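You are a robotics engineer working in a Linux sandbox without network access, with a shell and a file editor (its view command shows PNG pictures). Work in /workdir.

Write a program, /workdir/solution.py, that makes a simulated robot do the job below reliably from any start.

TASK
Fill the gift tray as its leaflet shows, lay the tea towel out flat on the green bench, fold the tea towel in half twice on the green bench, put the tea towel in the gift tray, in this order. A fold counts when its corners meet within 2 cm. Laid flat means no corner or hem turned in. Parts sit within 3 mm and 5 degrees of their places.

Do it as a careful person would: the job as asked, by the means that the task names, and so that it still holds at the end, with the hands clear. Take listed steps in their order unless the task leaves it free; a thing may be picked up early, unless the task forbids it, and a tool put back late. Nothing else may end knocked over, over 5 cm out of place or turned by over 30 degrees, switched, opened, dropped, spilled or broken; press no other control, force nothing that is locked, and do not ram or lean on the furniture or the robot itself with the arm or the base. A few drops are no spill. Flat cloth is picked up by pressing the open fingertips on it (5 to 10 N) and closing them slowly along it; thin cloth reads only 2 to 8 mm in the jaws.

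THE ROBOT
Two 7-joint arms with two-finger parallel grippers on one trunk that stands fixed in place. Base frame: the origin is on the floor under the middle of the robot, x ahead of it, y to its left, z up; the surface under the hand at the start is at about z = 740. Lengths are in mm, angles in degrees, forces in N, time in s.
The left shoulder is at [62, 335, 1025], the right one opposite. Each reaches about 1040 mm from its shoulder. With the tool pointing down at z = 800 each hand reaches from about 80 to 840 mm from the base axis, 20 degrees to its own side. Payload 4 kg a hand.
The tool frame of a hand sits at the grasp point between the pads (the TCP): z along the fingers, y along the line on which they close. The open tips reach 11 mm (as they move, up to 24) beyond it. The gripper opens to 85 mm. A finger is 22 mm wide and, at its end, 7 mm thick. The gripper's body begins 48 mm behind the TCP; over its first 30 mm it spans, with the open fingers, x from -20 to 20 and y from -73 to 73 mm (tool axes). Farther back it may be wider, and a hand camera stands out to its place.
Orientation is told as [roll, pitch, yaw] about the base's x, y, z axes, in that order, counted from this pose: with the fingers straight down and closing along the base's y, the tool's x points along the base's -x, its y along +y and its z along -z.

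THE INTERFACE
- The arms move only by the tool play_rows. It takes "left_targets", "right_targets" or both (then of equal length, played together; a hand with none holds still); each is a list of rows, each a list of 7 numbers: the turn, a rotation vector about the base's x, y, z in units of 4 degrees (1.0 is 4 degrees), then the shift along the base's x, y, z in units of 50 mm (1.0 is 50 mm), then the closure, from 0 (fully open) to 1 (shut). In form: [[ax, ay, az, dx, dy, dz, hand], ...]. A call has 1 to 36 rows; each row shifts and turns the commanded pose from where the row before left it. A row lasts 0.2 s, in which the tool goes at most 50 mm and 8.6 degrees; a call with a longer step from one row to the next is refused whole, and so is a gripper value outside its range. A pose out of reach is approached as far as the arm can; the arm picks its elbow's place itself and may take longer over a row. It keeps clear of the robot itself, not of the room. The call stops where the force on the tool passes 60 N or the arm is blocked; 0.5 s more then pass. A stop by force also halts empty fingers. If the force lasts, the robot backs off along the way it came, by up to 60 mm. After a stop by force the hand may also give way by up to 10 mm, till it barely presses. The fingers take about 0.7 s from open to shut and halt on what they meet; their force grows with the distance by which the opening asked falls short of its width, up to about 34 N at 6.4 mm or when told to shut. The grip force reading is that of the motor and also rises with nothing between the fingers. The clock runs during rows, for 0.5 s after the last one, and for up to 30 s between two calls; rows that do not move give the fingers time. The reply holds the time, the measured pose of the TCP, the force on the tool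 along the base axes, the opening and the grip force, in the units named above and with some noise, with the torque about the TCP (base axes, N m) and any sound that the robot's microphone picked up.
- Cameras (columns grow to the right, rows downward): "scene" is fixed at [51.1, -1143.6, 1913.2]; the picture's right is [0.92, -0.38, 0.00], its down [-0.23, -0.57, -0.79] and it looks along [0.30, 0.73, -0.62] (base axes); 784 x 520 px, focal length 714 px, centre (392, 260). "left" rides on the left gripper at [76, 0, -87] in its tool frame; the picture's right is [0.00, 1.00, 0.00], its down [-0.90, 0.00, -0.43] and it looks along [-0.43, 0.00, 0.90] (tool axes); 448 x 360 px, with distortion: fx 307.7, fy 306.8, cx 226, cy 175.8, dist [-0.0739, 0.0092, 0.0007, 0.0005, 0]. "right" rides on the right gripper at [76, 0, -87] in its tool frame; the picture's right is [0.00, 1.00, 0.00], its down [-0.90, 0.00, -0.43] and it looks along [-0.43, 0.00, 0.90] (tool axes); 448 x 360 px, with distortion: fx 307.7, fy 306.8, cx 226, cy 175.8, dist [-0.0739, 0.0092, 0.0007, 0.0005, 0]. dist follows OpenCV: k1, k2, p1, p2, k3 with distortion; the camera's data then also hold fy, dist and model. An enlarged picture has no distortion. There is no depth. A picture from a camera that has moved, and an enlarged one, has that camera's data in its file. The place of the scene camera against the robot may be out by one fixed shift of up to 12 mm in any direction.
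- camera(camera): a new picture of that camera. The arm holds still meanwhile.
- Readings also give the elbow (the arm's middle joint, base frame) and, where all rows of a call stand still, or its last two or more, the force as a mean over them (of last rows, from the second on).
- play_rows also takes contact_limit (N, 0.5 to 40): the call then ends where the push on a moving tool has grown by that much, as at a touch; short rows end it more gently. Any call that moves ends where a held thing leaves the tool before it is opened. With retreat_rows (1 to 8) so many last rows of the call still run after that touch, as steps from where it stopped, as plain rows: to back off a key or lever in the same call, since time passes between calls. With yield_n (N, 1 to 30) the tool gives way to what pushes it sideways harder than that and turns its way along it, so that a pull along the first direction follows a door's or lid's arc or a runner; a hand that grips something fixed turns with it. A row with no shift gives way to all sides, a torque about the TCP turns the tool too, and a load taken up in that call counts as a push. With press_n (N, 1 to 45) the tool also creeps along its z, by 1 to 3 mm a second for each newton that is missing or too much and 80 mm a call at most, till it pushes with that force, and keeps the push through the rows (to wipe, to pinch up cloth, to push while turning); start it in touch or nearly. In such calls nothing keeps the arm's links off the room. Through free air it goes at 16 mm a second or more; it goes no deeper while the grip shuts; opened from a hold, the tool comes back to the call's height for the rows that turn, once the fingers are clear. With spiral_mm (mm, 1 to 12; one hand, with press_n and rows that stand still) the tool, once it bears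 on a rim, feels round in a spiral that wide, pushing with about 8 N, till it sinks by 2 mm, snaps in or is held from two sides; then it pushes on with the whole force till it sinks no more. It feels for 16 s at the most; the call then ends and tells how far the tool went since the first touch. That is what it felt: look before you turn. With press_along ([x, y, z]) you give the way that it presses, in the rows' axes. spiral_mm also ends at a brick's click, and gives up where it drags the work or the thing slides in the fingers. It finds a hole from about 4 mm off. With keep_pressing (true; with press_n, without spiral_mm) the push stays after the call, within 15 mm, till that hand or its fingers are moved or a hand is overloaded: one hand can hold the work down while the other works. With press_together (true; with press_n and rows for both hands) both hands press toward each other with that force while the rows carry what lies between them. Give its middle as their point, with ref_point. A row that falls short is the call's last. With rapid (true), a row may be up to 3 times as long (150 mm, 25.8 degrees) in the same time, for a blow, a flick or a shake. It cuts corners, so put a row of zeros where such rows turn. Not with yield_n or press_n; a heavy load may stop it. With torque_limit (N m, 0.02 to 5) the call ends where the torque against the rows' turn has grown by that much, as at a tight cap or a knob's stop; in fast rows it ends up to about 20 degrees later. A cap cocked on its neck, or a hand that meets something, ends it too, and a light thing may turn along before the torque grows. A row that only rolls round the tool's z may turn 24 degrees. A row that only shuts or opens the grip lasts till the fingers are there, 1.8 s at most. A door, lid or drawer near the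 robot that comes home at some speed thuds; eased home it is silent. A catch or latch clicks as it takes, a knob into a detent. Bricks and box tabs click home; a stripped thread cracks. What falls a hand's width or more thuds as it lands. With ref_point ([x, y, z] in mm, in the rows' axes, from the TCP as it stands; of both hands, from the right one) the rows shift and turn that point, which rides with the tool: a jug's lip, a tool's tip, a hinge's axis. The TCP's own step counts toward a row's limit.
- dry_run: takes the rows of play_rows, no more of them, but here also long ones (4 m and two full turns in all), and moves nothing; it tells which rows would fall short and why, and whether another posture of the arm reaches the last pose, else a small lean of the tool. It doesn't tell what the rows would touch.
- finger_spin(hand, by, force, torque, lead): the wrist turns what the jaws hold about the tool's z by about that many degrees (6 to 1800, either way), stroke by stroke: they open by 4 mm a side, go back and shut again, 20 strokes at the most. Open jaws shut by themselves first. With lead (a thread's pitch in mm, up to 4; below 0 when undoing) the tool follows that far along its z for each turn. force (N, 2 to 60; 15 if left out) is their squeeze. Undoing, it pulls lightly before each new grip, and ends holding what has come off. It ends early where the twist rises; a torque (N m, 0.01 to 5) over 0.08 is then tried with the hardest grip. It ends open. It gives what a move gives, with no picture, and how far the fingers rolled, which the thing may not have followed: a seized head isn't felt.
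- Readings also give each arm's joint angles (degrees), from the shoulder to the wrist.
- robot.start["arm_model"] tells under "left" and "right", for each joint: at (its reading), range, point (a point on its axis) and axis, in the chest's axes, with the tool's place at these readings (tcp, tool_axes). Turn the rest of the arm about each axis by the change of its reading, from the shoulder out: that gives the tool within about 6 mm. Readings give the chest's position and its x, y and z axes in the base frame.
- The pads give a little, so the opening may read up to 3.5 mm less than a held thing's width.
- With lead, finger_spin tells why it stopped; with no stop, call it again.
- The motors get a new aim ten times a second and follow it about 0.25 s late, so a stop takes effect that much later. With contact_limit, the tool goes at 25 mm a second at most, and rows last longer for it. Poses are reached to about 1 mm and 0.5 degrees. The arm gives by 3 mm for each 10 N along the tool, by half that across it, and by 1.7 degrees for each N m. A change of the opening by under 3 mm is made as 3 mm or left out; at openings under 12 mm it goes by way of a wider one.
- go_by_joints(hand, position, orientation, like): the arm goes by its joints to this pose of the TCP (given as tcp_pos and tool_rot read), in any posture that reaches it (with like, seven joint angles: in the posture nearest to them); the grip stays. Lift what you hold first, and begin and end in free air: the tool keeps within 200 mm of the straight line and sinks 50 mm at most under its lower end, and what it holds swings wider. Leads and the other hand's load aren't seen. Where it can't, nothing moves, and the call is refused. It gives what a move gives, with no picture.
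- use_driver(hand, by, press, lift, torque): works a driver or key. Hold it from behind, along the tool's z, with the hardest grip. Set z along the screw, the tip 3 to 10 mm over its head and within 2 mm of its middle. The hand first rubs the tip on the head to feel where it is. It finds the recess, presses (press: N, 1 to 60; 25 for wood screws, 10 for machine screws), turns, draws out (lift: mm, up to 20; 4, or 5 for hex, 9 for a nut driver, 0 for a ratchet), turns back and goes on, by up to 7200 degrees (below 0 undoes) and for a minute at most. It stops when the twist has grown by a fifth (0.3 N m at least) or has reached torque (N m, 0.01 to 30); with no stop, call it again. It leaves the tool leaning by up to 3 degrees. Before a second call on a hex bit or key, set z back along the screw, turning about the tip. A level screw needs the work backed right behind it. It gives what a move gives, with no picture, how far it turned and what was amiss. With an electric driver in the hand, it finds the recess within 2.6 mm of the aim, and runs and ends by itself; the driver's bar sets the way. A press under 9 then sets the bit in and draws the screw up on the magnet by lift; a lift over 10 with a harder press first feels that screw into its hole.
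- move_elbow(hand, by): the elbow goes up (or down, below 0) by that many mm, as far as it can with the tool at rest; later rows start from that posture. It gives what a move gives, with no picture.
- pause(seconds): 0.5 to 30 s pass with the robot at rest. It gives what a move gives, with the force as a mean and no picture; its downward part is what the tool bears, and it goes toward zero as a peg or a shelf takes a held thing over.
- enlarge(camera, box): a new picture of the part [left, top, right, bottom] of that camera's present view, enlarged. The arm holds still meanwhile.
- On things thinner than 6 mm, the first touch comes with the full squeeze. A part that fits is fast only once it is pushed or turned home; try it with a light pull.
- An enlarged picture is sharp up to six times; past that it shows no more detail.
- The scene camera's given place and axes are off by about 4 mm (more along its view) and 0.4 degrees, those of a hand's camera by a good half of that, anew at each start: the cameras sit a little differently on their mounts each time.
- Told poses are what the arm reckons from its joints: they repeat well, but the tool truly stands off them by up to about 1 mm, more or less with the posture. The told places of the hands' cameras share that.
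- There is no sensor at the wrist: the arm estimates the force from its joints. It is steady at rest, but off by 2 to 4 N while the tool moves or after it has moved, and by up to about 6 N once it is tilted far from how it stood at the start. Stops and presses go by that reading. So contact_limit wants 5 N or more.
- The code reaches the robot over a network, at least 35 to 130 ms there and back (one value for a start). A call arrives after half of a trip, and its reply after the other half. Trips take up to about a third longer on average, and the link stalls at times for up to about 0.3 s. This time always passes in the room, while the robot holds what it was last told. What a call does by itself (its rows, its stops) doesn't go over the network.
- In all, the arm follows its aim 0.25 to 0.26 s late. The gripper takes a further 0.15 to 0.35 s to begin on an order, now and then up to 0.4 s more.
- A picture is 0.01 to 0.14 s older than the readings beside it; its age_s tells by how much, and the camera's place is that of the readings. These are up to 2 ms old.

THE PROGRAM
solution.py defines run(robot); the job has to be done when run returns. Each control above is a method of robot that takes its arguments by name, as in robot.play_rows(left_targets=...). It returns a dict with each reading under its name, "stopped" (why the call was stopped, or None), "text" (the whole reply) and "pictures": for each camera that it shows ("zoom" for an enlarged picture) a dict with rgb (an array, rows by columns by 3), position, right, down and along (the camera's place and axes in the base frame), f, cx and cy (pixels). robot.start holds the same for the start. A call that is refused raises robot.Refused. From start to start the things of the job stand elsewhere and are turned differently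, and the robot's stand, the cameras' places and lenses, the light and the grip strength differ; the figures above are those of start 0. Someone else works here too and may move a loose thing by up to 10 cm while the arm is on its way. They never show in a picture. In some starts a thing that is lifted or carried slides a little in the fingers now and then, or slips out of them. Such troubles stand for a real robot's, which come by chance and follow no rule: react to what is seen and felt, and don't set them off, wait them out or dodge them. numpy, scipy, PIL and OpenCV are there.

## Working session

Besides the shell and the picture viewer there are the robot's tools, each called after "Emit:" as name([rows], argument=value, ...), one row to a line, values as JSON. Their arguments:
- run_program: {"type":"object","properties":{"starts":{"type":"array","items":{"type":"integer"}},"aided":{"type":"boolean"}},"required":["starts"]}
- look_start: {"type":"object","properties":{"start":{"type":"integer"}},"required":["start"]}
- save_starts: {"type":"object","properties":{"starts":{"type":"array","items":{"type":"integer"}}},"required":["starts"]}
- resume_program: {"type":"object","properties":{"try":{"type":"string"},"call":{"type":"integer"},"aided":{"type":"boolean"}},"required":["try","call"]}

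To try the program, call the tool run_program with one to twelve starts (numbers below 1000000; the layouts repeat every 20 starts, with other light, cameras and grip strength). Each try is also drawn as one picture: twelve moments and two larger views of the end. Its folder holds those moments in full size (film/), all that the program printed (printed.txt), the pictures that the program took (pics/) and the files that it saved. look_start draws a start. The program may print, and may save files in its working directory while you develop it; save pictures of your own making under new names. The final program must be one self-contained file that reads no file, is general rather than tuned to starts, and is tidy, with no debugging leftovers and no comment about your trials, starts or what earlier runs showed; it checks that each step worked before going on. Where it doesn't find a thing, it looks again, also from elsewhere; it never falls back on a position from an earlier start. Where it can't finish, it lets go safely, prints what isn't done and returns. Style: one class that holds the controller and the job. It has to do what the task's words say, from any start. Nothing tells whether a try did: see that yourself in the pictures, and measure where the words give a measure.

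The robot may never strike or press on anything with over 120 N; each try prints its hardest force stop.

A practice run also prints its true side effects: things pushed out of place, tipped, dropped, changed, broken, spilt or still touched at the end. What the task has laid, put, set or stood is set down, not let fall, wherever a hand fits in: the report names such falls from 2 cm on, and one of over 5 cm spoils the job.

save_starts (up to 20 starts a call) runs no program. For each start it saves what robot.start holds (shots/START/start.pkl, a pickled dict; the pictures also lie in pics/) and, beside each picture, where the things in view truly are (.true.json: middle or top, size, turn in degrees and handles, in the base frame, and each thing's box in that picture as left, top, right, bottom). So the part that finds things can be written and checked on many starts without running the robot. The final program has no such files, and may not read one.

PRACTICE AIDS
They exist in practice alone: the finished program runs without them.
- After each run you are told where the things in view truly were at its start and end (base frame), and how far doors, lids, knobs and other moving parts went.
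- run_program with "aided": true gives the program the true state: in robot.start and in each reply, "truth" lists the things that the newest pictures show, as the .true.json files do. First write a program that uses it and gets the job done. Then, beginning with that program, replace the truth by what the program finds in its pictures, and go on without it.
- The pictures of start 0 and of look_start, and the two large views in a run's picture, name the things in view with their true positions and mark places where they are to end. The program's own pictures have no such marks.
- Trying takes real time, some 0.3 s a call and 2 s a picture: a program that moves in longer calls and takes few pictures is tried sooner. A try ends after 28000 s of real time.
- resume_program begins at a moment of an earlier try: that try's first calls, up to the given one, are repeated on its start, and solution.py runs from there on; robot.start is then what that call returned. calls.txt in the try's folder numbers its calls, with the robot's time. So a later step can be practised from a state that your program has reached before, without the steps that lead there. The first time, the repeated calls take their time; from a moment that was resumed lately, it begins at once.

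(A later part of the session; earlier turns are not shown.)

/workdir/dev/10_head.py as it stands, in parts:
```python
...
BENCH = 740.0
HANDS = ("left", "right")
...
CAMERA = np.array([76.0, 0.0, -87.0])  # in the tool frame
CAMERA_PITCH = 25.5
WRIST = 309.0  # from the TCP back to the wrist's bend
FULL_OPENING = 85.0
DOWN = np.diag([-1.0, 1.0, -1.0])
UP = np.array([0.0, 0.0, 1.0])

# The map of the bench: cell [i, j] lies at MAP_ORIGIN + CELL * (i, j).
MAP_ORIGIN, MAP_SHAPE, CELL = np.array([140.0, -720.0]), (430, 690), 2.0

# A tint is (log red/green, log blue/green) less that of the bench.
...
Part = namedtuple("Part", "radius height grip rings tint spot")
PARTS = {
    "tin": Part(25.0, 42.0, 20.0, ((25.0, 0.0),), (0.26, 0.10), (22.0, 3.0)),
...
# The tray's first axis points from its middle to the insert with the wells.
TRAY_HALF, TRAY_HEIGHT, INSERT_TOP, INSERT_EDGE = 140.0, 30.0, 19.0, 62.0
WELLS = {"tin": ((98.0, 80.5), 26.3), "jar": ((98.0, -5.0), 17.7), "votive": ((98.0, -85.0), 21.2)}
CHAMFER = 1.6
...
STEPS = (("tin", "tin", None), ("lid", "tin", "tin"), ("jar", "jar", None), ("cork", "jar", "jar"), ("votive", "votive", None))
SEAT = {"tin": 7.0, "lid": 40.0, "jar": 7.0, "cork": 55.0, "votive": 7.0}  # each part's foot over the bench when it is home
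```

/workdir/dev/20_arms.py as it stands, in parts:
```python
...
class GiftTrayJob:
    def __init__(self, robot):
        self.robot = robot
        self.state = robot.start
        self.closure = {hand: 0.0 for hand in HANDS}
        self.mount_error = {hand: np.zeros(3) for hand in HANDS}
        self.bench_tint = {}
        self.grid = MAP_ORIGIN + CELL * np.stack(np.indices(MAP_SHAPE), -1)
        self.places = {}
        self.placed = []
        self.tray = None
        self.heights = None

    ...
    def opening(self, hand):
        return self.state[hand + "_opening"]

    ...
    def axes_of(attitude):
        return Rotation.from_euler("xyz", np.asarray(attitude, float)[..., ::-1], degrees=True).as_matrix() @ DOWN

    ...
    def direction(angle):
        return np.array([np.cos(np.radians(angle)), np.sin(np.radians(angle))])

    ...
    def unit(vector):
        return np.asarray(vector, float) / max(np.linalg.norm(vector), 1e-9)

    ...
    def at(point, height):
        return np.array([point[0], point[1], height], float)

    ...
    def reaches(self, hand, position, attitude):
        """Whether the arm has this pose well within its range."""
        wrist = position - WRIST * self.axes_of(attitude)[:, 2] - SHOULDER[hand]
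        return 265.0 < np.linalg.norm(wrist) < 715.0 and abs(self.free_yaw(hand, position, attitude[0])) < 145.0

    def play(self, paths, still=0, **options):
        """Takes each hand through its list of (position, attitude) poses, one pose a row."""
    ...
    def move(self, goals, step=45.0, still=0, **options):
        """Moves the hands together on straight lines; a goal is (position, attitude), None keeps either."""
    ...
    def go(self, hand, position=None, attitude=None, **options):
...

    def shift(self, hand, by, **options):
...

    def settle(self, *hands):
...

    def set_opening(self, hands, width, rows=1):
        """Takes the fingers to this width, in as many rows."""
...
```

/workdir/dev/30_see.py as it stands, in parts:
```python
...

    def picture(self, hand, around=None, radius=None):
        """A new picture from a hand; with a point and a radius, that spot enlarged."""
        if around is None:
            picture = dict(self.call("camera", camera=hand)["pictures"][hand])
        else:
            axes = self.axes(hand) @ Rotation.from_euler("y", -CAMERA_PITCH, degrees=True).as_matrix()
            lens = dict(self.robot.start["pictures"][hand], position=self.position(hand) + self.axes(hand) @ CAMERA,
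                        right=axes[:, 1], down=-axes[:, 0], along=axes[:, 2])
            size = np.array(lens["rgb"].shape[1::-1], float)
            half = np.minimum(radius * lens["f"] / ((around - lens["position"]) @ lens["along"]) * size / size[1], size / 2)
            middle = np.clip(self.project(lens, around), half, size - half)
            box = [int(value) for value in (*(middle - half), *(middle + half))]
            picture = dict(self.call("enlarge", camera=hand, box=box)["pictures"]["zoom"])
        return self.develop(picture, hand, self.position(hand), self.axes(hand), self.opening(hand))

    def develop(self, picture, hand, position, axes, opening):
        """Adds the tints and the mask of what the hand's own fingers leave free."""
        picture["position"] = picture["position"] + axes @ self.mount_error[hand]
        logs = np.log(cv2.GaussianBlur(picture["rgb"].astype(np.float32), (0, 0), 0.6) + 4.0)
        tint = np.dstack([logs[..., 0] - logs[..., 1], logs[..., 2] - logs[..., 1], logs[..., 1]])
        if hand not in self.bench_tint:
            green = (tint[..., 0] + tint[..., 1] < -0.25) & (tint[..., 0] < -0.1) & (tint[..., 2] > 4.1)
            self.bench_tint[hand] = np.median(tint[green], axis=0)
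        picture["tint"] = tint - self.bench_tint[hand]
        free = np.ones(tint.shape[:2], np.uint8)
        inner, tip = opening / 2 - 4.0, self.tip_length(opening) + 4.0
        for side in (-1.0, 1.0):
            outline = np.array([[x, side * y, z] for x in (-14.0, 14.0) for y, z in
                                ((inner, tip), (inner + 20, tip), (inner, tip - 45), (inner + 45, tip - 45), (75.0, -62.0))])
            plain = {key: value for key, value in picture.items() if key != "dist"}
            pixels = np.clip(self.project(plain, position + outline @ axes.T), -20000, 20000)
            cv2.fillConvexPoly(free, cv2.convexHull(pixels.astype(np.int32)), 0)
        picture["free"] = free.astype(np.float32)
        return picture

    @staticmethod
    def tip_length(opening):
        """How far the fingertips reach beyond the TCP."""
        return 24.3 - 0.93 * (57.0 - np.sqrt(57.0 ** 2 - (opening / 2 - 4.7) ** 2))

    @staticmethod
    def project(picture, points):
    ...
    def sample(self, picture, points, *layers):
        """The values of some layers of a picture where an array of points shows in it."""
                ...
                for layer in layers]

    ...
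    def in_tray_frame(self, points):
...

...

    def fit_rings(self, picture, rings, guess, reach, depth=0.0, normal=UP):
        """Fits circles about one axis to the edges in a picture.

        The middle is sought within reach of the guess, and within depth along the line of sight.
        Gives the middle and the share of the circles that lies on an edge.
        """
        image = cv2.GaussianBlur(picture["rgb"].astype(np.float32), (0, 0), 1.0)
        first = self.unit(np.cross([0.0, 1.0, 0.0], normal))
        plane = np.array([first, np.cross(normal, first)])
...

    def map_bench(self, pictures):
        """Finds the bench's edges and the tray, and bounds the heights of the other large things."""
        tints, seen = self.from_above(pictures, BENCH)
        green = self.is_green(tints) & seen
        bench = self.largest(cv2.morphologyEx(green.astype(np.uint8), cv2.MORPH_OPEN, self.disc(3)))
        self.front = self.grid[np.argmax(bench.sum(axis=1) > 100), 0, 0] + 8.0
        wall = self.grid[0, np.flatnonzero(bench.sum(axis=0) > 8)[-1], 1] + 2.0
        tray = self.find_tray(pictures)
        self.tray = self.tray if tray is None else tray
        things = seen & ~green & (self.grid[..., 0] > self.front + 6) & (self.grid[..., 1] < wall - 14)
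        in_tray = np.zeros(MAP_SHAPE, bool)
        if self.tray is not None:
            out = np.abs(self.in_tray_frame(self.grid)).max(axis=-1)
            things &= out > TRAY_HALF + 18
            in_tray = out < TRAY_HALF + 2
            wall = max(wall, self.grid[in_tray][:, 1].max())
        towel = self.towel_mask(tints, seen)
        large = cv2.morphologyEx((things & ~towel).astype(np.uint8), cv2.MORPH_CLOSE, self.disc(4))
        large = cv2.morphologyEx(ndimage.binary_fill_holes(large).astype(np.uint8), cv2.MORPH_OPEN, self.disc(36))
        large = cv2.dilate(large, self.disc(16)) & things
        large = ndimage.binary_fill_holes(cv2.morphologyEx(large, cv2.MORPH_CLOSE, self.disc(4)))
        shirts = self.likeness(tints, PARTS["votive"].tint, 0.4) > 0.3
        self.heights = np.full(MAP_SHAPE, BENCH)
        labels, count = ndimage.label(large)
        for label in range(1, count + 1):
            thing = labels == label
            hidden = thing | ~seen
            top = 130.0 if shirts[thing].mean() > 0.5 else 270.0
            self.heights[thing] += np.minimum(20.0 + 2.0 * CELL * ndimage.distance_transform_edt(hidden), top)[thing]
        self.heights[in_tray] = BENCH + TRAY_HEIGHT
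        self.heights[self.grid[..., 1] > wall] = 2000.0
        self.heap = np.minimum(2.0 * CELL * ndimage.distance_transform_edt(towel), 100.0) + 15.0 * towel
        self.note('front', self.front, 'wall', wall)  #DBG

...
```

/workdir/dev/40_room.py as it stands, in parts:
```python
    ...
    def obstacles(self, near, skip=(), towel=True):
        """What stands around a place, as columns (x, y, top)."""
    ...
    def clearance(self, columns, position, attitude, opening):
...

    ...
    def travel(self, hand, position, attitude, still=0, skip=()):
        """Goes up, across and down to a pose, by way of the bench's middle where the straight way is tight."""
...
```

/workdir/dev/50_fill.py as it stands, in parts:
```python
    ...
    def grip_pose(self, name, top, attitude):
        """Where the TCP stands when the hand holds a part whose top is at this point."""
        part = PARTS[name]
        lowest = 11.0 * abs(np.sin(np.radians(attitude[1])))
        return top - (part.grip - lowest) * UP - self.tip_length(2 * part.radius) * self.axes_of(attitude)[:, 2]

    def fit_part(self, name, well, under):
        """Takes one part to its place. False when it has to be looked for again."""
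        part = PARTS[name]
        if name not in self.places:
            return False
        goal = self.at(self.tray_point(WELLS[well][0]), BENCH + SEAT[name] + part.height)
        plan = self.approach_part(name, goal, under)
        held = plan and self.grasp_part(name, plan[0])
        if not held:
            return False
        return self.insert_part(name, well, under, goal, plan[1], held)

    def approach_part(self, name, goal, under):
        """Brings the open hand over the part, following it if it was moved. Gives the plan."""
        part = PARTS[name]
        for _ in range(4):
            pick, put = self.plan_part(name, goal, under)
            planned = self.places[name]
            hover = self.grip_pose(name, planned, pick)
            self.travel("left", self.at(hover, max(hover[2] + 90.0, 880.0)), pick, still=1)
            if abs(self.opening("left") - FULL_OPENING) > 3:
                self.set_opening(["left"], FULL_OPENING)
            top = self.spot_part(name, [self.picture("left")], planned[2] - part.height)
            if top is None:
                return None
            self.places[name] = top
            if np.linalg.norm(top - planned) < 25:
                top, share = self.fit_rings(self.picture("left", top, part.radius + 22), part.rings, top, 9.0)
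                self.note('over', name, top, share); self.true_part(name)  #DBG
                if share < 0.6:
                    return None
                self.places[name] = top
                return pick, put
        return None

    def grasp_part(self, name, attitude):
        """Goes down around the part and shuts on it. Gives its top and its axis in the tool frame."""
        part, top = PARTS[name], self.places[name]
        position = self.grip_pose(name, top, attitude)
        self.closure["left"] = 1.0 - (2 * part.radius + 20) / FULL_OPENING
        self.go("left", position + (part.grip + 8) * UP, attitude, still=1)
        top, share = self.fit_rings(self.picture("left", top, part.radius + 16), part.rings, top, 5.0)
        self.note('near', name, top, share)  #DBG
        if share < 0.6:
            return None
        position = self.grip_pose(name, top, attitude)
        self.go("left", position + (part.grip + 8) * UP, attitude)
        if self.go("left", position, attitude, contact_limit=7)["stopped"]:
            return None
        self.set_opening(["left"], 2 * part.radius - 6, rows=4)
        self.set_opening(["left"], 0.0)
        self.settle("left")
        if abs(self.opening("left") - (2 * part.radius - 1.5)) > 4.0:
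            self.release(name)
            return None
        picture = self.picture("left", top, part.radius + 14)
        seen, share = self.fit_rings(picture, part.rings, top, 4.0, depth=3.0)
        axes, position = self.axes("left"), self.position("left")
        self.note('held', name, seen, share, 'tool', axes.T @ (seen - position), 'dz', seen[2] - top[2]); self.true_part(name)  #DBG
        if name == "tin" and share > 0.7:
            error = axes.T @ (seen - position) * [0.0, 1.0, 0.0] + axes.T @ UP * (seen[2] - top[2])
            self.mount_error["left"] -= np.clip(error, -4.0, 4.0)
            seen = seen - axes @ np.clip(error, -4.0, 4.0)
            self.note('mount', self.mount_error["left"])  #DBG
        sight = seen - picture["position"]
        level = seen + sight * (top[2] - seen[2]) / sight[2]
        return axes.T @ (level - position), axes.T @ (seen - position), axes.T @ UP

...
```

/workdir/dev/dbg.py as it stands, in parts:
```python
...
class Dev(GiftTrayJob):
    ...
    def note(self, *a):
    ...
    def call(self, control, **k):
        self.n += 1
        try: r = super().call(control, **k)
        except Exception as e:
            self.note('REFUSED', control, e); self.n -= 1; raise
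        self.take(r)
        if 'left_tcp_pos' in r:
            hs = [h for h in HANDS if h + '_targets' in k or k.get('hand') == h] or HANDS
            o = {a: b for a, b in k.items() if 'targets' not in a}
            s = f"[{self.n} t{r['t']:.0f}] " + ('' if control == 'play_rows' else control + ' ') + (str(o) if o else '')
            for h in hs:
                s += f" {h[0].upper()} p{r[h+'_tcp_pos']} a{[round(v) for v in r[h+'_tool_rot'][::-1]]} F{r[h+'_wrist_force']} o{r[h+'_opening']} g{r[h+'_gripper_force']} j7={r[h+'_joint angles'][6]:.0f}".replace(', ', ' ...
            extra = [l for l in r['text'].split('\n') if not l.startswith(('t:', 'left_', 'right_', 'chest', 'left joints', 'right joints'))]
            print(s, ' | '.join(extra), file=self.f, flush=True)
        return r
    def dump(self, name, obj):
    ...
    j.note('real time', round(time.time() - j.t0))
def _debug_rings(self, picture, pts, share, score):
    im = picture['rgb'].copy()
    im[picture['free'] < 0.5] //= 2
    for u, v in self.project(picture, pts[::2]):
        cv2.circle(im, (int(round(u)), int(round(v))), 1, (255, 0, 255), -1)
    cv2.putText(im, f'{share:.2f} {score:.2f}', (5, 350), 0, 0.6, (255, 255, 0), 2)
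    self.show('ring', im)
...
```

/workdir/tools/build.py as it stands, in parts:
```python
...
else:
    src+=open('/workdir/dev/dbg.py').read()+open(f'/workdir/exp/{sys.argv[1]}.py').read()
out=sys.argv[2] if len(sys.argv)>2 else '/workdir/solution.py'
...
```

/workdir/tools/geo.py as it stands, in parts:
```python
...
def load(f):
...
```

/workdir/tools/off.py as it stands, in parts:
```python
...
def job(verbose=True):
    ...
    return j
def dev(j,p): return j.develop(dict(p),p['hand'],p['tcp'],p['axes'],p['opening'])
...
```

```bash
cd /workdir; python3 - <<'E'
import re
s=open('dev/30_see.py').read()
a=s.index('    def picture(self'); b=s.index('    @staticmethod\n    def tip_length')
s=s[:a]+'''    def picture(self, hand, around=None, radius=None):
        """A new picture from a hand at rest; with a point and a radius, that spot enlarged."""
        if around is None:
            picture = dict(self.call("camera", camera=hand)["pictures"][hand])
        else:
            lens = self.lens(hand, self.position(hand), self.axes(hand))
            size = np.array(lens["rgb"].shape[1::-1], float)
            half = np.minimum(radius * lens["f"] / ((around - lens["position"]) @ lens["along"]) * size / size[1], size / 2)
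            middle = np.clip(self.project(lens, around), half, size - half)
            box = [int(value) for value in (*(middle - half), *(middle + half))]
            picture = dict(self.call("enlarge", camera=hand, box=box)["pictures"]["zoom"])
        return self.develop(picture, hand, self.position(hand), self.opening(hand))

    def lens(self, hand, position, axes):
        """The data of a hand's camera for some pose of the tool."""
        turned = axes @ Rotation.from_euler("y", -CAMERA_PITCH, degrees=True).as_matrix()
        return dict(self.robot.start["pictures"][hand], position=position + axes @ (CAMERA + self.mount_error[hand]),
                    right=turned[:, 1], down=-turned[:, 0], along=turned[:, 2])

    def develop(self, picture, hand, position, opening):
        """Adds the tool's pose, the tints and the mask of what the hand's own fingers leave free."""
        axes = np.column_stack([-picture["down"], picture["right"], picture["along"]])
        axes = axes @ Rotation.from_euler("y", CAMERA_PITCH, degrees=True).as_matrix()
        picture.update(hand=hand, tcp=position, axes=axes, opening=opening,
                       position=position + axes @ (CAMERA + self.mount_error[hand]))
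        logs = np.log(cv2.GaussianBlur(picture["rgb"].astype(np.float32), (0, 0), 0.6) + 4.0)
        tint = np.dstack([logs[..., 0] - logs[..., 1], logs[..., 2] - logs[..., 1], logs[..., 1]])
        if hand not in self.bench_tint:
            green = (tint[..., 0] + tint[..., 1] < -0.25) & (tint[..., 0] < -0.1) & (tint[..., 2] > 4.1)
            self.bench_tint[hand] = np.median(tint[green], axis=0)
        picture["tint"] = tint - self.bench_tint[hand]
        free = np.ones(tint.shape[:2], np.uint8)
        half, tip = opening / 2, self.tip_length(opening)
        pad = (13.0, ((half - 0.5, tip + 1), (half + 17, tip + 1), (half - 0.5, tip - 40), (half + 17, tip - 40)))
        knuckle = (20.0, ((half + 4, tip - 36), (half + 38, tip - 34), (half, tip - 50), (80.0, -62.0)))
        for width, corners in (pad, knuckle):
            for side in (-1.0, 1.0):
                outline = np.array([[x, side * y, z] for x in (-width, width) for y, z in corners])
                pixels = np.clip(self.project(picture, position + outline @ axes.T), -20000, 20000)
                cv2.fillConvexPoly(free, cv2.convexHull(pixels.astype(np.int32)), 0)
        picture["free"] = free.astype(np.float32)
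        return picture

    def calibrate(self, hand, pictures):
        """Finds how far a camera is off its nominal place from where it sees the open fingertips."""
        tip = self.tip_length(FULL_OPENING)
        x, y = np.arange(-8.0, 20.0, 0.1), np.arange(30.0, 60.0, 0.1)
        corners = []
        for side in (-1.0, 1.0):
            plane = np.stack(np.meshgrid(x, side * y, tip, indexing="ij"), -1)[:, :, 0]
            view = np.mean([self.sample(picture, picture["tcp"] + plane @ picture["axes"].T, picture["rgb"].astype(np.float32))[0]
                            for picture in pictures], axis=0)
            across = ndimage.gaussian_filter1d(view[np.abs(x + 2) < 3].mean(axis=(0, 2)), 3, order=1)
            inner = y[np.argmin(np.where(y < 50, across, 0.0))]
            along = ndimage.gaussian_filter1d(view[:, np.abs(y - inner - 4.5) < 1.5].mean(axis=1), 3, axis=0, order=1)
            rise = np.linalg.norm(along, axis=1) * (x > 1)
            peaks = np.flatnonzero((rise == ndimage.maximum_filter1d(rise, 15)) & (rise > 0.6 * rise.max()))
            corners.append([x[peaks[-1]], side * inner])
        seen, lens = np.mean(corners, axis=0), CAMERA + self.mount_error[hand]
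        scale = (corners[1][1] - corners[0][1]) / pictures[0]["opening"]
        true = np.array([*((TIP_FRONT, 0.0) - (seen - lens[:2]) / scale), tip - (tip - lens[2]) / scale])
        self.mount_error[hand] = np.clip(true - CAMERA, -5.0, 5.0)
        self.note('mount', hand, self.mount_error[hand], np.array(corners).ravel())  #DBG

'''+s[b:]
a=s.index('    def fit_rings('); b=s.index('    def map_bench')
s=s[:a]+'''    def fit_rings(self, picture, rings, guess, reach, ways=None, normal=UP):
        """Fits circles about one axis to the edges in a picture.

        Their middle is sought within reach of the guess along two ways (level ones if left out).
        Gives the middle and the share of the circles that lies on an edge.
        """
        image = cv2.GaussianBlur(picture["rgb"].astype(np.float32), (0, 0), 1.0)
        first = self.unit(np.cross([0.0, 1.0, 0.0], normal))
        plane = np.array([first, np.cross(normal, first)])
        ways = plane if ways is None else np.asarray(ways)
        spokes = self.direction(np.arange(0, 360, 4)).T @ plane
        outline = np.concatenate([radius * spokes - below * normal for radius, below in rings])
        spokes = np.tile(spokes, (len(rings), 1))

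        def edges(middles, width):
            """The contrast across each arc of 20 degrees; clutter cancels out along an arc."""
            points = middles[:, None] + outline
            outside, free = self.sample(picture, points + width * spokes, image, "free")
            inside, = self.sample(picture, points - width * spokes, image)
            step = (outside - inside) / (np.linalg.norm(outside + inside, axis=-1, keepdims=True) + 60.0)
            step = np.clip(step, -0.06, 0.06).reshape(len(middles), -1, 5, 3)
            contrast = np.maximum(np.linalg.norm(step.mean(axis=2), axis=-1) - 0.5 * np.linalg.norm(step.std(axis=2), axis=-1), 0.0)
            return np.where(free.reshape(step.shape[:3]).min(axis=2) > 0.99, contrast, np.nan)

        def score(middles, width):
            contrast = np.nan_to_num(edges(middles, width), nan=0.006)
            return (contrast / (contrast + 0.02)).mean(axis=1)

        steps = np.arange(-reach, reach + 0.1, 0.5)
        middles = guess + np.stack(np.meshgrid(steps, steps), -1).reshape(-1, 2) @ ways
        scores = np.concatenate([score(chunk, 0.5) for chunk in np.array_split(middles, 1 + len(middles) // 1000)])
        middle = middles[np.argmax(scores)]
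        best = optimize.minimize(lambda v: -score((middle + v @ ways)[None], 0.3)[0], np.zeros(2), method="Nelder-Mead",
                                 options={"initial_simplex": 0.3 * np.eye(3, 2, -1), "xatol": 0.02})
        middle = middle + best.x @ ways
        contrast = edges(middle[None], 0.5)[0].reshape(len(rings), -1)
        visible = ~np.isnan(contrast).any(axis=0)
        share = (contrast[:, visible].max(axis=0) > 0.012).sum() / max(visible.sum(), 0.6 * visible.size)
        self.debug_rings(picture, middle + outline, share, -best.fun, (rings, guess, reach, ways, normal))  #DBG
        return middle, share

    def take_posture(self):
        """Brings both arms over the bench with the elbows upright, clear of the wall."""
        self.set_opening(HANDS, FULL_OPENING)
        self.rise(1000.0)
        for hand, (position, attitude, joints) in HOME.items():
            if abs(self.state[hand + "_joint angles"][2] - joints[2]) > 12.0:
                self.go(hand, position, attitude)
                self.call("go_by_joints", hand=hand, position=list(position), orientation=list(attitude[::-1]), like=list(joints))

    def survey(self):
        """Looks over the bench with both hands and maps what stands on it."""
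        self.take_posture()
        pictures = []
        for left, right in ((240, -170), (90, -370), (-60, -420)):
            self.move({"left": ((450, left, 1110), (90, 0, 0)), "right": ((470, right, 1110), (-90, 0, 0))}, still=2)
            pictures += [self.picture(hand) for hand in HANDS]
        for hand in HANDS:
            self.calibrate(hand, [picture for picture in pictures if picture["hand"] == hand])
        pictures = [self.develop(picture, picture["hand"], picture["tcp"], picture["opening"]) for picture in pictures]
        self.map_bench(pictures)
        self.dump('survey', ([{k: v for k, v in p.items() if k not in ('tint', 'free')} for p in pictures], self.truth))  #DBG
        return pictures

'''+s[b:]
s=s.replace('''        self.heights[in_tray] = BENCH + TRAY_HEIGHT
''','''        if self.tray is not None:
            self.heights[in_tray] = BENCH + TRAY_HEIGHT
            self.heights[out < TRAY_HALF - 12] = BENCH + INSERT_TOP
            self.heights[(out < TRAY_HALF - 12) & (self.in_tray_frame(self.grid)[..., 0] < INSERT_EDGE - 4)] = BENCH + TRAY_FLOOR
''')
open('dev/30_see.py','w').write(s)
s=open('dev/10_head.py').read()
s=s.replace("TRAY_HALF, TRAY_HEIGHT, INSERT_TOP, INSERT_EDGE = 140.0, 30.0, 19.0, 62.0","TRAY_HALF, TRAY_HEIGHT, TRAY_FLOOR, INSERT_TOP, INSERT_EDGE = 140.0, 30.0, 4.0, 22.0, 60.0")
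s=s.replace('SEAT = {"tin": 7.0, "lid": 40.0, "jar": 7.0, "cork": 55.0, "votive": 7.0}','SEAT = {"tin": 8.0, "lid": 41.0, "jar": 8.0, "cork": 56.0, "votive": 8.0}')
s=s.replace('"tin": Part(25.0, 42.0, 20.0,','"tin": Part(25.0, 42.0, 19.0,')
s=s.replace("FULL_OPENING = 85.0\n","""FULL_OPENING = 85.0
TIP_FRONT = 8.7  # where the camera sees the fingertips' rounded front edge, along the tool's x
HOME = {  # position, attitude and joint angles
    "left": ((450.0, 240.0, 1110.0), (90.0, 0.0, 0.0), (22.0, 11.0, 12.0, 84.0, -2.0, 85.0, 77.0)),
    "right": ((470.0, -170.0, 1110.0), (-90.0, 0.0, 0.0), (24.0, 16.0, 0.0, 78.0, 0.0, 86.0, 66.0)),
}
""")
open('dev/10_head.py','w').write(s)
s=open('dev/dbg.py').read()
s=s.replace("def _debug_rings(self, picture, pts, share, score):\n","def _debug_rings(self, picture, pts, share, score, args):\n    self.dump('ring', ({k: v for k, v in picture.items() if k not in ('tint', 'free')}, args, self.mount_error, dict(self.truth))); self.k -= 1\n")
s=s.replace("""j7={r[h+'_joint angles'][6]:.0f}\"""","""j3={r[h+'_joint angles'][2]:.0f} j7={r[h+'_joint angles'][6]:.0f} ey={r[h+'_elbow'][1]:.0f}\"""")
open('dev/dbg.py','w').write(s)
s=open('tools/off.py').read()
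s=s.replace("p['tcp'],p['axes'],p['opening']","p['tcp'],p['opening']")
open('tools/off.py','w').write(s)

s=open('dev/40_room.py').read()
s=s.replace('''    def outline(self, opening):
        """Points on the outside of a hand and its wrist, in the tool frame."""''','''    def outline(self, opening):
        """Points on the outside of a hand, its wrist and the part that it carries, in the tool frame."""''')
s=s.replace("        return np.array(points, float)\n","        return np.vstack([points, self.load])\n")
s=s.replace("for lift in (0.0, 40.0, 90.0):","for lift in (0.0, 20.0, 40.0, 70.0, 110.0):")
s=s.replace("- 0.5 * np.arange(len(rooms))","- 0.3 * np.arange(len(rooms))")
open('dev/40_room.py','w').write(s)
s=open('dev/20_arms.py').read()
s=s.replace("        self.placed = []\n","        self.placed = []\n        self.load = np.zeros((0, 3))\n")
open('dev/20_arms.py','w').write(s)

s=open('dev/50_fill.py').read()
a=s.index('    def grasp_part(')
s=s[:a]+'''    def grasp_part(self, name, attitude):
        """Goes down around the part and shuts on it. Gives its top and its axis in the tool frame."""
        part, top = PARTS[name], self.places[name]
        self.closure["left"] = 1.0 - (2 * part.radius + 20) / FULL_OPENING
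        self.go("left", self.grip_pose(name, top, attitude) + (part.grip + 25) * UP, attitude, still=2)
        top, share = self.fit_rings(self.picture("left", top, part.radius + 16), part.rings, top, 5.0)
        self.note('near', name, top, share)  #DBG
        if share < 0.7:
            return None
        position = self.grip_pose(name, top, attitude)
        self.go("left", position + (part.grip + 8) * UP, attitude)
        if self.go("left", position, attitude, contact_limit=7)["stopped"]:
            return None
        self.set_opening(["left"], 2 * part.radius - 6, rows=4)
        self.set_opening(["left"], 0.0)
        self.settle("left")
        if not self.holding(name):
            self.release(name)
            return None
        axes = self.axes("left")
        grasped = axes.T @ (top - self.position("left")) * (1.0, 0.0, 1.0)
        seen, share = self.see_held(name, grasped, axes.T @ UP, 3.0)
        self.note('held', name, 'expected', grasped, 'seen', seen, share); self.true_part(name)  #DBG
        return grasped, seen, axes.T @ UP

    def see_held(self, name, top, axis, reach):
        """Where the top of the held part is now, in the tool frame."""
        picture = self.picture("left", self.position("left") + self.axes("left") @ top, PARTS[name].radius + 14)
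        position, axes = picture["tcp"], picture["axes"]
        seen, share = self.fit_rings(picture, PARTS[name].rings, position + axes @ top, reach, axes.T[[0, 2]], axes @ axis)
        return axes.T @ (seen - position), share

    def release(self, name):
        """Opens just wide enough and draws the hand straight up."""
        self.load = np.zeros((0, 3))
        self.set_opening(["left"], 2 * PARTS[name].radius + 11, rows=3)
        self.settle("left")
        self.shift("left", (PARTS[name].grip + 14) * UP, step=20.0)

    def holding(self, name):
        return abs(self.opening("left") - (2 * PARTS[name].radius - 0.7)) < 3.0 and self.state["left_gripper_force"] > 8.0

    def look_pose(self, goal, attitude, foot_above_mouth):
        """The lowest pose beside a part's place from which the camera sees past the carried part."""
        aside = self.axes_of(attitude)[:, 1]
        aside = aside * np.sign(aside[:2] @ (self.tray[:2] - goal[:2] + 1e-3))
        columns = self.obstacles(goal)
        for lift in np.arange(30.0, 120.0, 10.0) - foot_above_mouth:
            for side in (70.0, -70.0):
                look = goal + side * aside + lift * UP
                if self.reaches("left", look, attitude) and self.clearance(columns, look, attitude, self.opening("left")) > 9.0:
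                    return look
        return goal + 70.0 * aside + 100.0 * UP

    def insert_part(self, name, well, under, goal, attitude, held):
        """Carries the held part over its place, lines the two up in the same camera and sets it in."""
        part = PARTS[name]
        grasped, first_seen, axis = held
        source = self.position("left"), self.attitude("left")
        across = np.cross([0.0, 1.0, 0.0], axis)
        self.load = np.array([grasped - part.height * axis + part.radius * (c * across + [0.0, s, 0.0])
                              for c, s in self.direction(np.arange(0, 360, 45)).T])
        del self.places[name]
        if under:
            rings, mouth = PARTS[under].rings, self.places[under].copy()
        else:
            radius = WELLS[well][1]
            rings, mouth = ((radius + CHAMFER, 0.0), (radius, CHAMFER)), self.at(goal, BENCH + INSERT_TOP)
        depth = mouth[2] - (goal[2] - part.height)
        look = self.look_pose(self.at(mouth, goal[2]) - self.axes_of(attitude) @ grasped, attitude, -depth)
        self.shift("left", 15.0 * UP, step=15.0)
        for _ in range(3):
            if not (self.holding(name) and self.travel("left", look, attitude, still=2) and self.holding(name)):
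                break
            mouth, share = self.fit_rings(self.picture("left", mouth, rings[0][0] + 20), rings, mouth, 10.0)
            seen, held_share = self.see_held(name, first_seen, axis, 6.0)
            self.note('mouth', name, mouth, share, 'tray frame', self.true_tray_frame(mouth), 'slide', seen - first_seen, held_share); self.true_part(name)  #DBG
            if share < 0.7:
                break
            goal = self.at(mouth, goal[2])
            home = goal - self.axes_of(attitude) @ (grasped + seen - first_seen)
            self.go("left", self.at(home, look[2]), attitude)
            if self.seat_part(name, home, attitude, depth, under):
                self.release(name)
                self.places[name] = goal
                self.placed.append(name)
                self.picture("left", goal, 50); self.true_part(name)  #DBG
                if under and not self.clicked:
                    self.press_home(name, attitude)
                return True
            self.go("left", self.at(home, look[2]), attitude, step=25.0)
        self.put_back(name, *source)
        return False

    def seat_part(self, name, home, attitude, depth, under):
        """Lowers the part till it bears, feeling for the hole if it stands on the rim."""
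        self.clicked = False
        for _ in range(2):
            self.go("left", home + (depth + 6.0) * UP, attitude, still=1, step=25.0)
        if not self.holding(name):
            return False
        self.go("left", home - 6.0 * UP, attitude, contact_limit=6, step=4.0)
        high = self.position("left")[2] - home[2]
        self.note('touch, high by', high)  #DBG
        down = [0.0, 0.0, -1.0]
        if high > depth - 4.0 and self.holding(name):
            self.play({"left": []}, still=4, press_n=8, press_along=down, spiral_mm=5)
        elif under or high > 2.0:
            self.play({"left": []}, still=3, press_n=10, press_along=down)
        high = self.position("left")[2] - home[2]
        self.note('pressed, high by', high)  #DBG
        return self.holding(name) and high < (depth - 4.0 if under else 3.0)

    def press_home(self, name, attitude):
        """Presses a closure with the shut fingertips till it clicks."""
        self.set_opening(["left"], 0.0)
        touch = self.places[name] - self.tip_length(0.0) * self.axes_of(attitude)[:, 2]
        self.go("left", touch + 14.0 * UP, attitude)
        self.go("left", touch - 6.0 * UP, attitude, contact_limit=6, step=4.0)
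        self.note('press touch high by', self.position("left")[2] - touch[2])  #DBG
        for force in (32, 42):
            if not self.clicked:
                self.play({"left": []}, still=6, press_n=force, press_along=[0.0, 0.0, -1.0])
        self.go("left", touch + 40.0 * UP, attitude)
        self.picture("left", self.places[name], 50); self.true_part(name)  #DBG

    def put_back(self, name, position, attitude):
        """Sets a part that is still in the hand down where it came from."""
        if self.holding(name):
            self.travel("left", position + 15.0 * UP, attitude)
            self.go("left", position - 10.0 * UP, attitude, contact_limit=6, step=4.0)
        self.release(name)
'''
s=s.replace('''            self.travel("left", self.at(hover, max(hover[2] + 90.0, 880.0)), pick, still=1)
            if abs(self.opening("left") - FULL_OPENING) > 3:
                self.set_opening(["left"], FULL_OPENING)
''','''            self.rise(880.0)
            self.closure["left"] = 0.0
            self.travel("left", self.at(hover, max(hover[2] + 90.0, 880.0)), pick, still=2)
''').replace("if share < 0.6:","if share < 0.7:")
s=s.replace("part.rings, top, 9.0)","part.rings, top, 10.0)")
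open('dev/50_fill.py','w').write(s)
s=open('dev/20_arms.py').read()
s=s.replace('''            self.state = reply
''','''            self.state = reply
            self.clicked |= any(word in str(reply.get("heard", "")) for word in ("snap", "click"))
''').replace("        self.tray = None\n","        self.clicked = False\n        self.tray = None\n")
open('dev/20_arms.py','w').write(s)
E
cat > /tmp/m.py <<'E'
import sys; sys.path.insert(0,'tools')
from off import *
for r in [21,22,23,27,29,30,32,35]:
    out,t=pickle.load(open(f'runs/005_start{r}/001_survey.pkl','rb'))
    j=job(); P=[dev(j,out[i]) for i in (0,2,3,1,6)]
    j.calibrate('left',P[:3]); j.calibrate('right',P[3:])
E
python3 /tmp/m.py; python3 tools/build.py fill
```

```text
mount left [-0.1  1.4  0.6] [  8.1 -44.3   8.8  41.5]
mount right [-0.8 -2.8 -2. ] [ 10.9 -39.1  10.7  44.5]
mount left [ 0.1 -0.1 -3.6] [ 10.8 -41.1  11.1  41.2]
mount right [ 2.6  1.9 -5. ] [  9.5 -42.3   9.7  38.7]
mount left [ 2.3 -2.8 -4. ] [  9.2 -38.2   9.   43.6]
mount right [ 2.7 -0.1 -2.6] [  7.9 -41.4   7.8  41.5]
mount left [ 0.3 -0.1 -0.9] [  9.3 -42.    8.8  42.2]
mount right [ 1.6 -1.4 -2.1] [  8.7 -40.2   8.4  43. ]
mount left [-4.  -2.1 -0.6] [ 15.7 -40.3  10.5  44.4]
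mount right [0.1 2.7 2. ] [  7.1 -46.3   7.3  40.7]
mount left [ 4.2  2.3 -2.4] [  5.2 -43.8   7.2  39.4]
mount right [ 0.2 -1.8 -0.6] [  9.3 -40.6   8.5  44.1]
mount left [-5.  -1.1 -0.3] [ 12.5 -41.3  16.6  43.5]
mount right [ 3.3  0.2 -5. ] [  9.  -40.6   8.9  40.2]
mount left [-2.9 -0.7 -1.3] [ 12.6 -41.3  12.3  42.7]
mount right [-0.1  2.4 -1.4] [  9.6 -44.3   9.8  39.6]
```

```bash
cd /workdir && ls && wc -l dev/* tools/* exp/* && cat dev/10_head.py dev/20_arms.py
```

```text
dev
exp
pics
runs
shots
solution.py
start0
tools
view
   53 dev/10_head.py
  142 dev/20_arms.py
  290 dev/30_see.py
   83 dev/40_room.py
  218 dev/50_fill.py
   53 dev/base0.py
   60 dev/dbg.py
    9 tools/build.py
   20 tools/geo.py
   16 tools/mont.py
   15 tools/off.py
   12 tools/truth.py
    3 exp/fill.py
    1 exp/none.py
   18 exp/survey.py
  993 total
"""Fill the gift tray, then spread the tea towel, fold it twice and lay it in the tray.

Lengths are in mm and angles in degrees, in the robot's base frame. A hand's attitude is
(yaw, tilt, lean): a turn about the vertical, about the line on which the fingers close and
across that line. All seeing is done with the cameras on the hands.
"""
from collections import namedtuple

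import cv2
import numpy as np
from scipy import ndimage, optimize
from scipy.spatial.transform import Rotation

BENCH = 740.0
HANDS = ("left", "right")
SHOULDER = {"left": np.array([62.0, 335.0, 1025.0]), "right": np.array([62.0, -335.0, 1025.0])}
CAMERA = np.array([76.0, 0.0, -87.0])  # in the tool frame
CAMERA_PITCH = 25.5
WRIST = 309.0  # from the TCP back to the wrist's bend
FULL_OPENING = 85.0
TIP_FRONT = 8.7  # where the camera sees the fingertips' rounded front edge, along the tool's x
HOME = {  # position, attitude and joint angles
    "left": ((450.0, 240.0, 1110.0), (90.0, 0.0, 0.0), (22.0, 11.0, 12.0, 84.0, -2.0, 85.0, 77.0)),
    "right": ((470.0, -170.0, 1110.0), (-90.0, 0.0, 0.0), (24.0, 16.0, 0.0, 78.0, 0.0, 86.0, 66.0)),
}
DOWN = np.diag([-1.0, 1.0, -1.0])
UP = np.array([0.0, 0.0, 1.0])

# The map of the bench: cell [i, j] lies at MAP_ORIGIN + CELL * (i, j).
MAP_ORIGIN, MAP_SHAPE, CELL = np.array([140.0, -720.0]), (430, 690), 2.0

# A tint is (log red/green, log blue/green) less that of the bench.
WOOD = (0.38, -0.08)

# rings: (radius, depth under the top) of the edges seen from above; grip: how far the
# fingertips come down the side; spot: radius and depth of the patch that has the tint.
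Part = namedtuple("Part", "radius height grip rings tint spot")
PARTS = {
    "tin": Part(25.0, 42.0, 19.0, ((25.0, 0.0),), (0.26, 0.10), (22.0, 3.0)),
    "lid": Part(28.5, 12.0, 9.0, ((28.0, 0.3),), (0.50, -0.30), (26.0, 0.0)),
    "jar": Part(17.0, 58.0, 24.0, ((17.0, 0.3), (14.5, 0.3)), (0.85, 0.14), (9.0, 12.0)),
    "cork": Part(16.5, 22.0, 9.0, ((16.2, 0.3),), (0.45, -0.12), (14.0, 3.0)),
    "votive": Part(20.0, 50.0, 24.0, ((20.0, 0.0),), (0.46, -0.82), (18.0, 20.0)),
}

# The tray's first axis points from its middle to the insert with the wells.
TRAY_HALF, TRAY_HEIGHT, TRAY_FLOOR, INSERT_TOP, INSERT_EDGE = 140.0, 30.0, 4.0, 22.0, 60.0
WELLS = {"tin": ((98.0, 80.5), 26.3), "jar": ((98.0, -5.0), 17.7), "votive": ((98.0, -85.0), 21.2)}
CHAMFER = 1.6

# The leaflet's steps: a part, the well it goes to, and for a closure the part that it is pressed on.
STEPS = (("tin", "tin", None), ("lid", "tin", "tin"), ("jar", "jar", None), ("cork", "jar", "jar"), ("votive", "votive", None))
SEAT = {"tin": 8.0, "lid": 41.0, "jar": 8.0, "cork": 56.0, "votive": 8.0}  # each part's foot over the bench when it is home


class Failed(Exception):
    """A step that could not be done."""


class GiftTrayJob:
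    def __init__(self, robot):
        self.robot = robot
        self.state = robot.start
        self.closure = {hand: 0.0 for hand in HANDS}
        self.mount_error = {hand: np.zeros(3) for hand in HANDS}
        self.bench_tint = {}
        self.grid = MAP_ORIGIN + CELL * np.stack(np.indices(MAP_SHAPE), -1)
        self.places = {}
        self.placed = []
        self.load = np.zeros((0, 3))
        self.clicked = False
        self.tray = None
        self.heights = None

    # ------------------------------------------------------------------ moving

    def call(self, control, **arguments):
        reply = getattr(self.robot, control)(**arguments)
        if "left_tcp_pos" in reply:
            self.state = reply
            self.clicked |= any(word in str(reply.get("heard", "")) for word in ("snap", "click"))
        return reply

    def position(self, hand):
        return np.array(self.state[hand + "_tcp_pos"], float)

    def axes(self, hand):
        return Rotation.from_euler("xyz", self.state[hand + "_tool_rot"], degrees=True).as_matrix() @ DOWN

    def attitude(self, hand):
        return np.array(self.state[hand + "_tool_rot"][::-1], float)

    def opening(self, hand):
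        return self.state[hand + "_opening"]

    @staticmethod
    def axes_of(attitude):
        return Rotation.from_euler("xyz", np.asarray(attitude, float)[..., ::-1], degrees=True).as_matrix() @ DOWN

    @staticmethod
    def wrap(angle):
        return (angle + 180.0) % 360.0 - 180.0

    @staticmethod
    def heading(vector):
        return np.degrees(np.arctan2(vector[1], vector[0]))

    @staticmethod
    def direction(angle):
        return np.array([np.cos(np.radians(angle)), np.sin(np.radians(angle))])

    @staticmethod
    def unit(vector):
        return np.asarray(vector, float) / max(np.linalg.norm(vector), 1e-9)

    @staticmethod
    def at(point, height):
        return np.array([point[0], point[1], height], float)

    @staticmethod
    def other(hand):
        return "right" if hand == "left" else "left"

    def free_yaw(self, hand, position, yaw):
        """The yaw counted from the middle of the range that the last joint has at this place."""
        middle = self.heading(position[:2] - SHOULDER[hand][:2]) + (192.0 if hand == "left" else -192.0)
        return self.wrap(yaw - middle)

    def yaw_change(self, hand, position, yaw):
        """The turn that leads to this yaw at this place and keeps the last joint in its range."""
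        here, now = self.position(hand), self.attitude(hand)[0]
        swing = self.wrap(self.heading(position[:2] - SHOULDER[hand][:2]) - self.heading(here[:2] - SHOULDER[hand][:2]))
        joint = self.state[hand + "_joint angles"][6] * (-1.0 if hand == "left" else 1.0)
        turns = self.wrap(yaw - now) + np.array([0.0, -360.0, 360.0])
        return turns[np.argmin(np.maximum(np.abs(joint + turns - swing), 160.0) + 0.01 * np.abs(turns))]

    def reaches(self, hand, position, attitude):
        """Whether the arm has this pose well within its range."""
        wrist = position - WRIST * self.axes_of(attitude)[:, 2] - SHOULDER[hand]
        return 265.0 < np.linalg.norm(wrist) < 715.0 and abs(self.free_yaw(hand, position, attitude[0])) < 145.0

    def play(self, paths, still=0, **options):
        """Takes each hand through its list of (position, attitude) poses, one pose a row."""
        rows = {}
        for hand, path in paths.items():
            position, axes, rows[hand] = self.position(hand), self.axes(hand), []
            for target, attitude in path:
                turned = self.axes_of(attitude)
                turn = np.degrees(Rotation.from_matrix(turned @ axes.T).as_rotvec())
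                rows[hand].append([*(turn / 4.0), *((target - position) / 50.0), self.closure[hand]])
                position, axes = target, turned
            rows[hand] += [[0.0] * 6 + [self.closure[hand]]] * still
        return self.play_rows(rows, **options)

    def play_rows(self, rows, **options):
        count = len(next(iter(rows.values())))
        size = int(np.ceil(count / np.ceil(count / 36)))
        for first in range(0, count, size):
            targets = {hand + "_targets": np.array(part[first:first + size], float).tolist() for hand, part in rows.items()}
            reply = self.call("play_rows", **targets, **options)
            if reply["stopped"]:
                break
        return reply

    def move(self, goals, step=45.0, still=0, **options):
        """Moves the hands together on straight lines; a goal is (position, attitude), None keeps either."""
        spans, count = {}, 1
        for hand, (position, attitude) in goals.items():
            here, now = self.position(hand), self.attitude(hand)
            position = here if position is None else np.asarray(position, float)
            turn = np.zeros(3)
            if attitude is not None:
                turn = np.array([self.yaw_change(hand, position, attitude[0]), *(np.array(attitude[1:]) - now[1:])])
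            spans[hand] = here, position - here, now, turn
            sweep = np.hypot(abs(turn[0]) + 0.5 * abs(turn[2]), np.abs(turn[1:]).sum())
            count = max(count, int(np.ceil(max(np.linalg.norm(position - here) / step, sweep / 8.0))))
        parts = np.arange(1, count + 1) / count
        paths = {hand: [(here + part * shift, now + part * turn) for part in parts] for hand, (here, shift, now, turn) in spans.items()}
        return self.play(paths, still, **options)

    def go(self, hand, position=None, attitude=None, **options):
        return self.move({hand: (position, attitude)}, **options)

    def shift(self, hand, by, **options):
        return self.go(hand, self.position(hand) + by, **options)

    def settle(self, *hands):
        return self.play({hand: [] for hand in hands}, still=2)

    def set_opening(self, hands, width, rows=1):
        """Takes the fingers to this width, in as many rows."""
        target = float(np.clip(1.0 - width / FULL_OPENING, 0.0, 1.0))
        steps = {hand: np.linspace(1.0 - min(self.opening(hand) / FULL_OPENING, 1.0), target, rows + 1)[1:] for hand in hands}
        self.closure.update({hand: target for hand in hands})
        return self.play_rows({hand: [[0.0] * 6 + [value] for value in steps[hand]] for hand in hands})
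```

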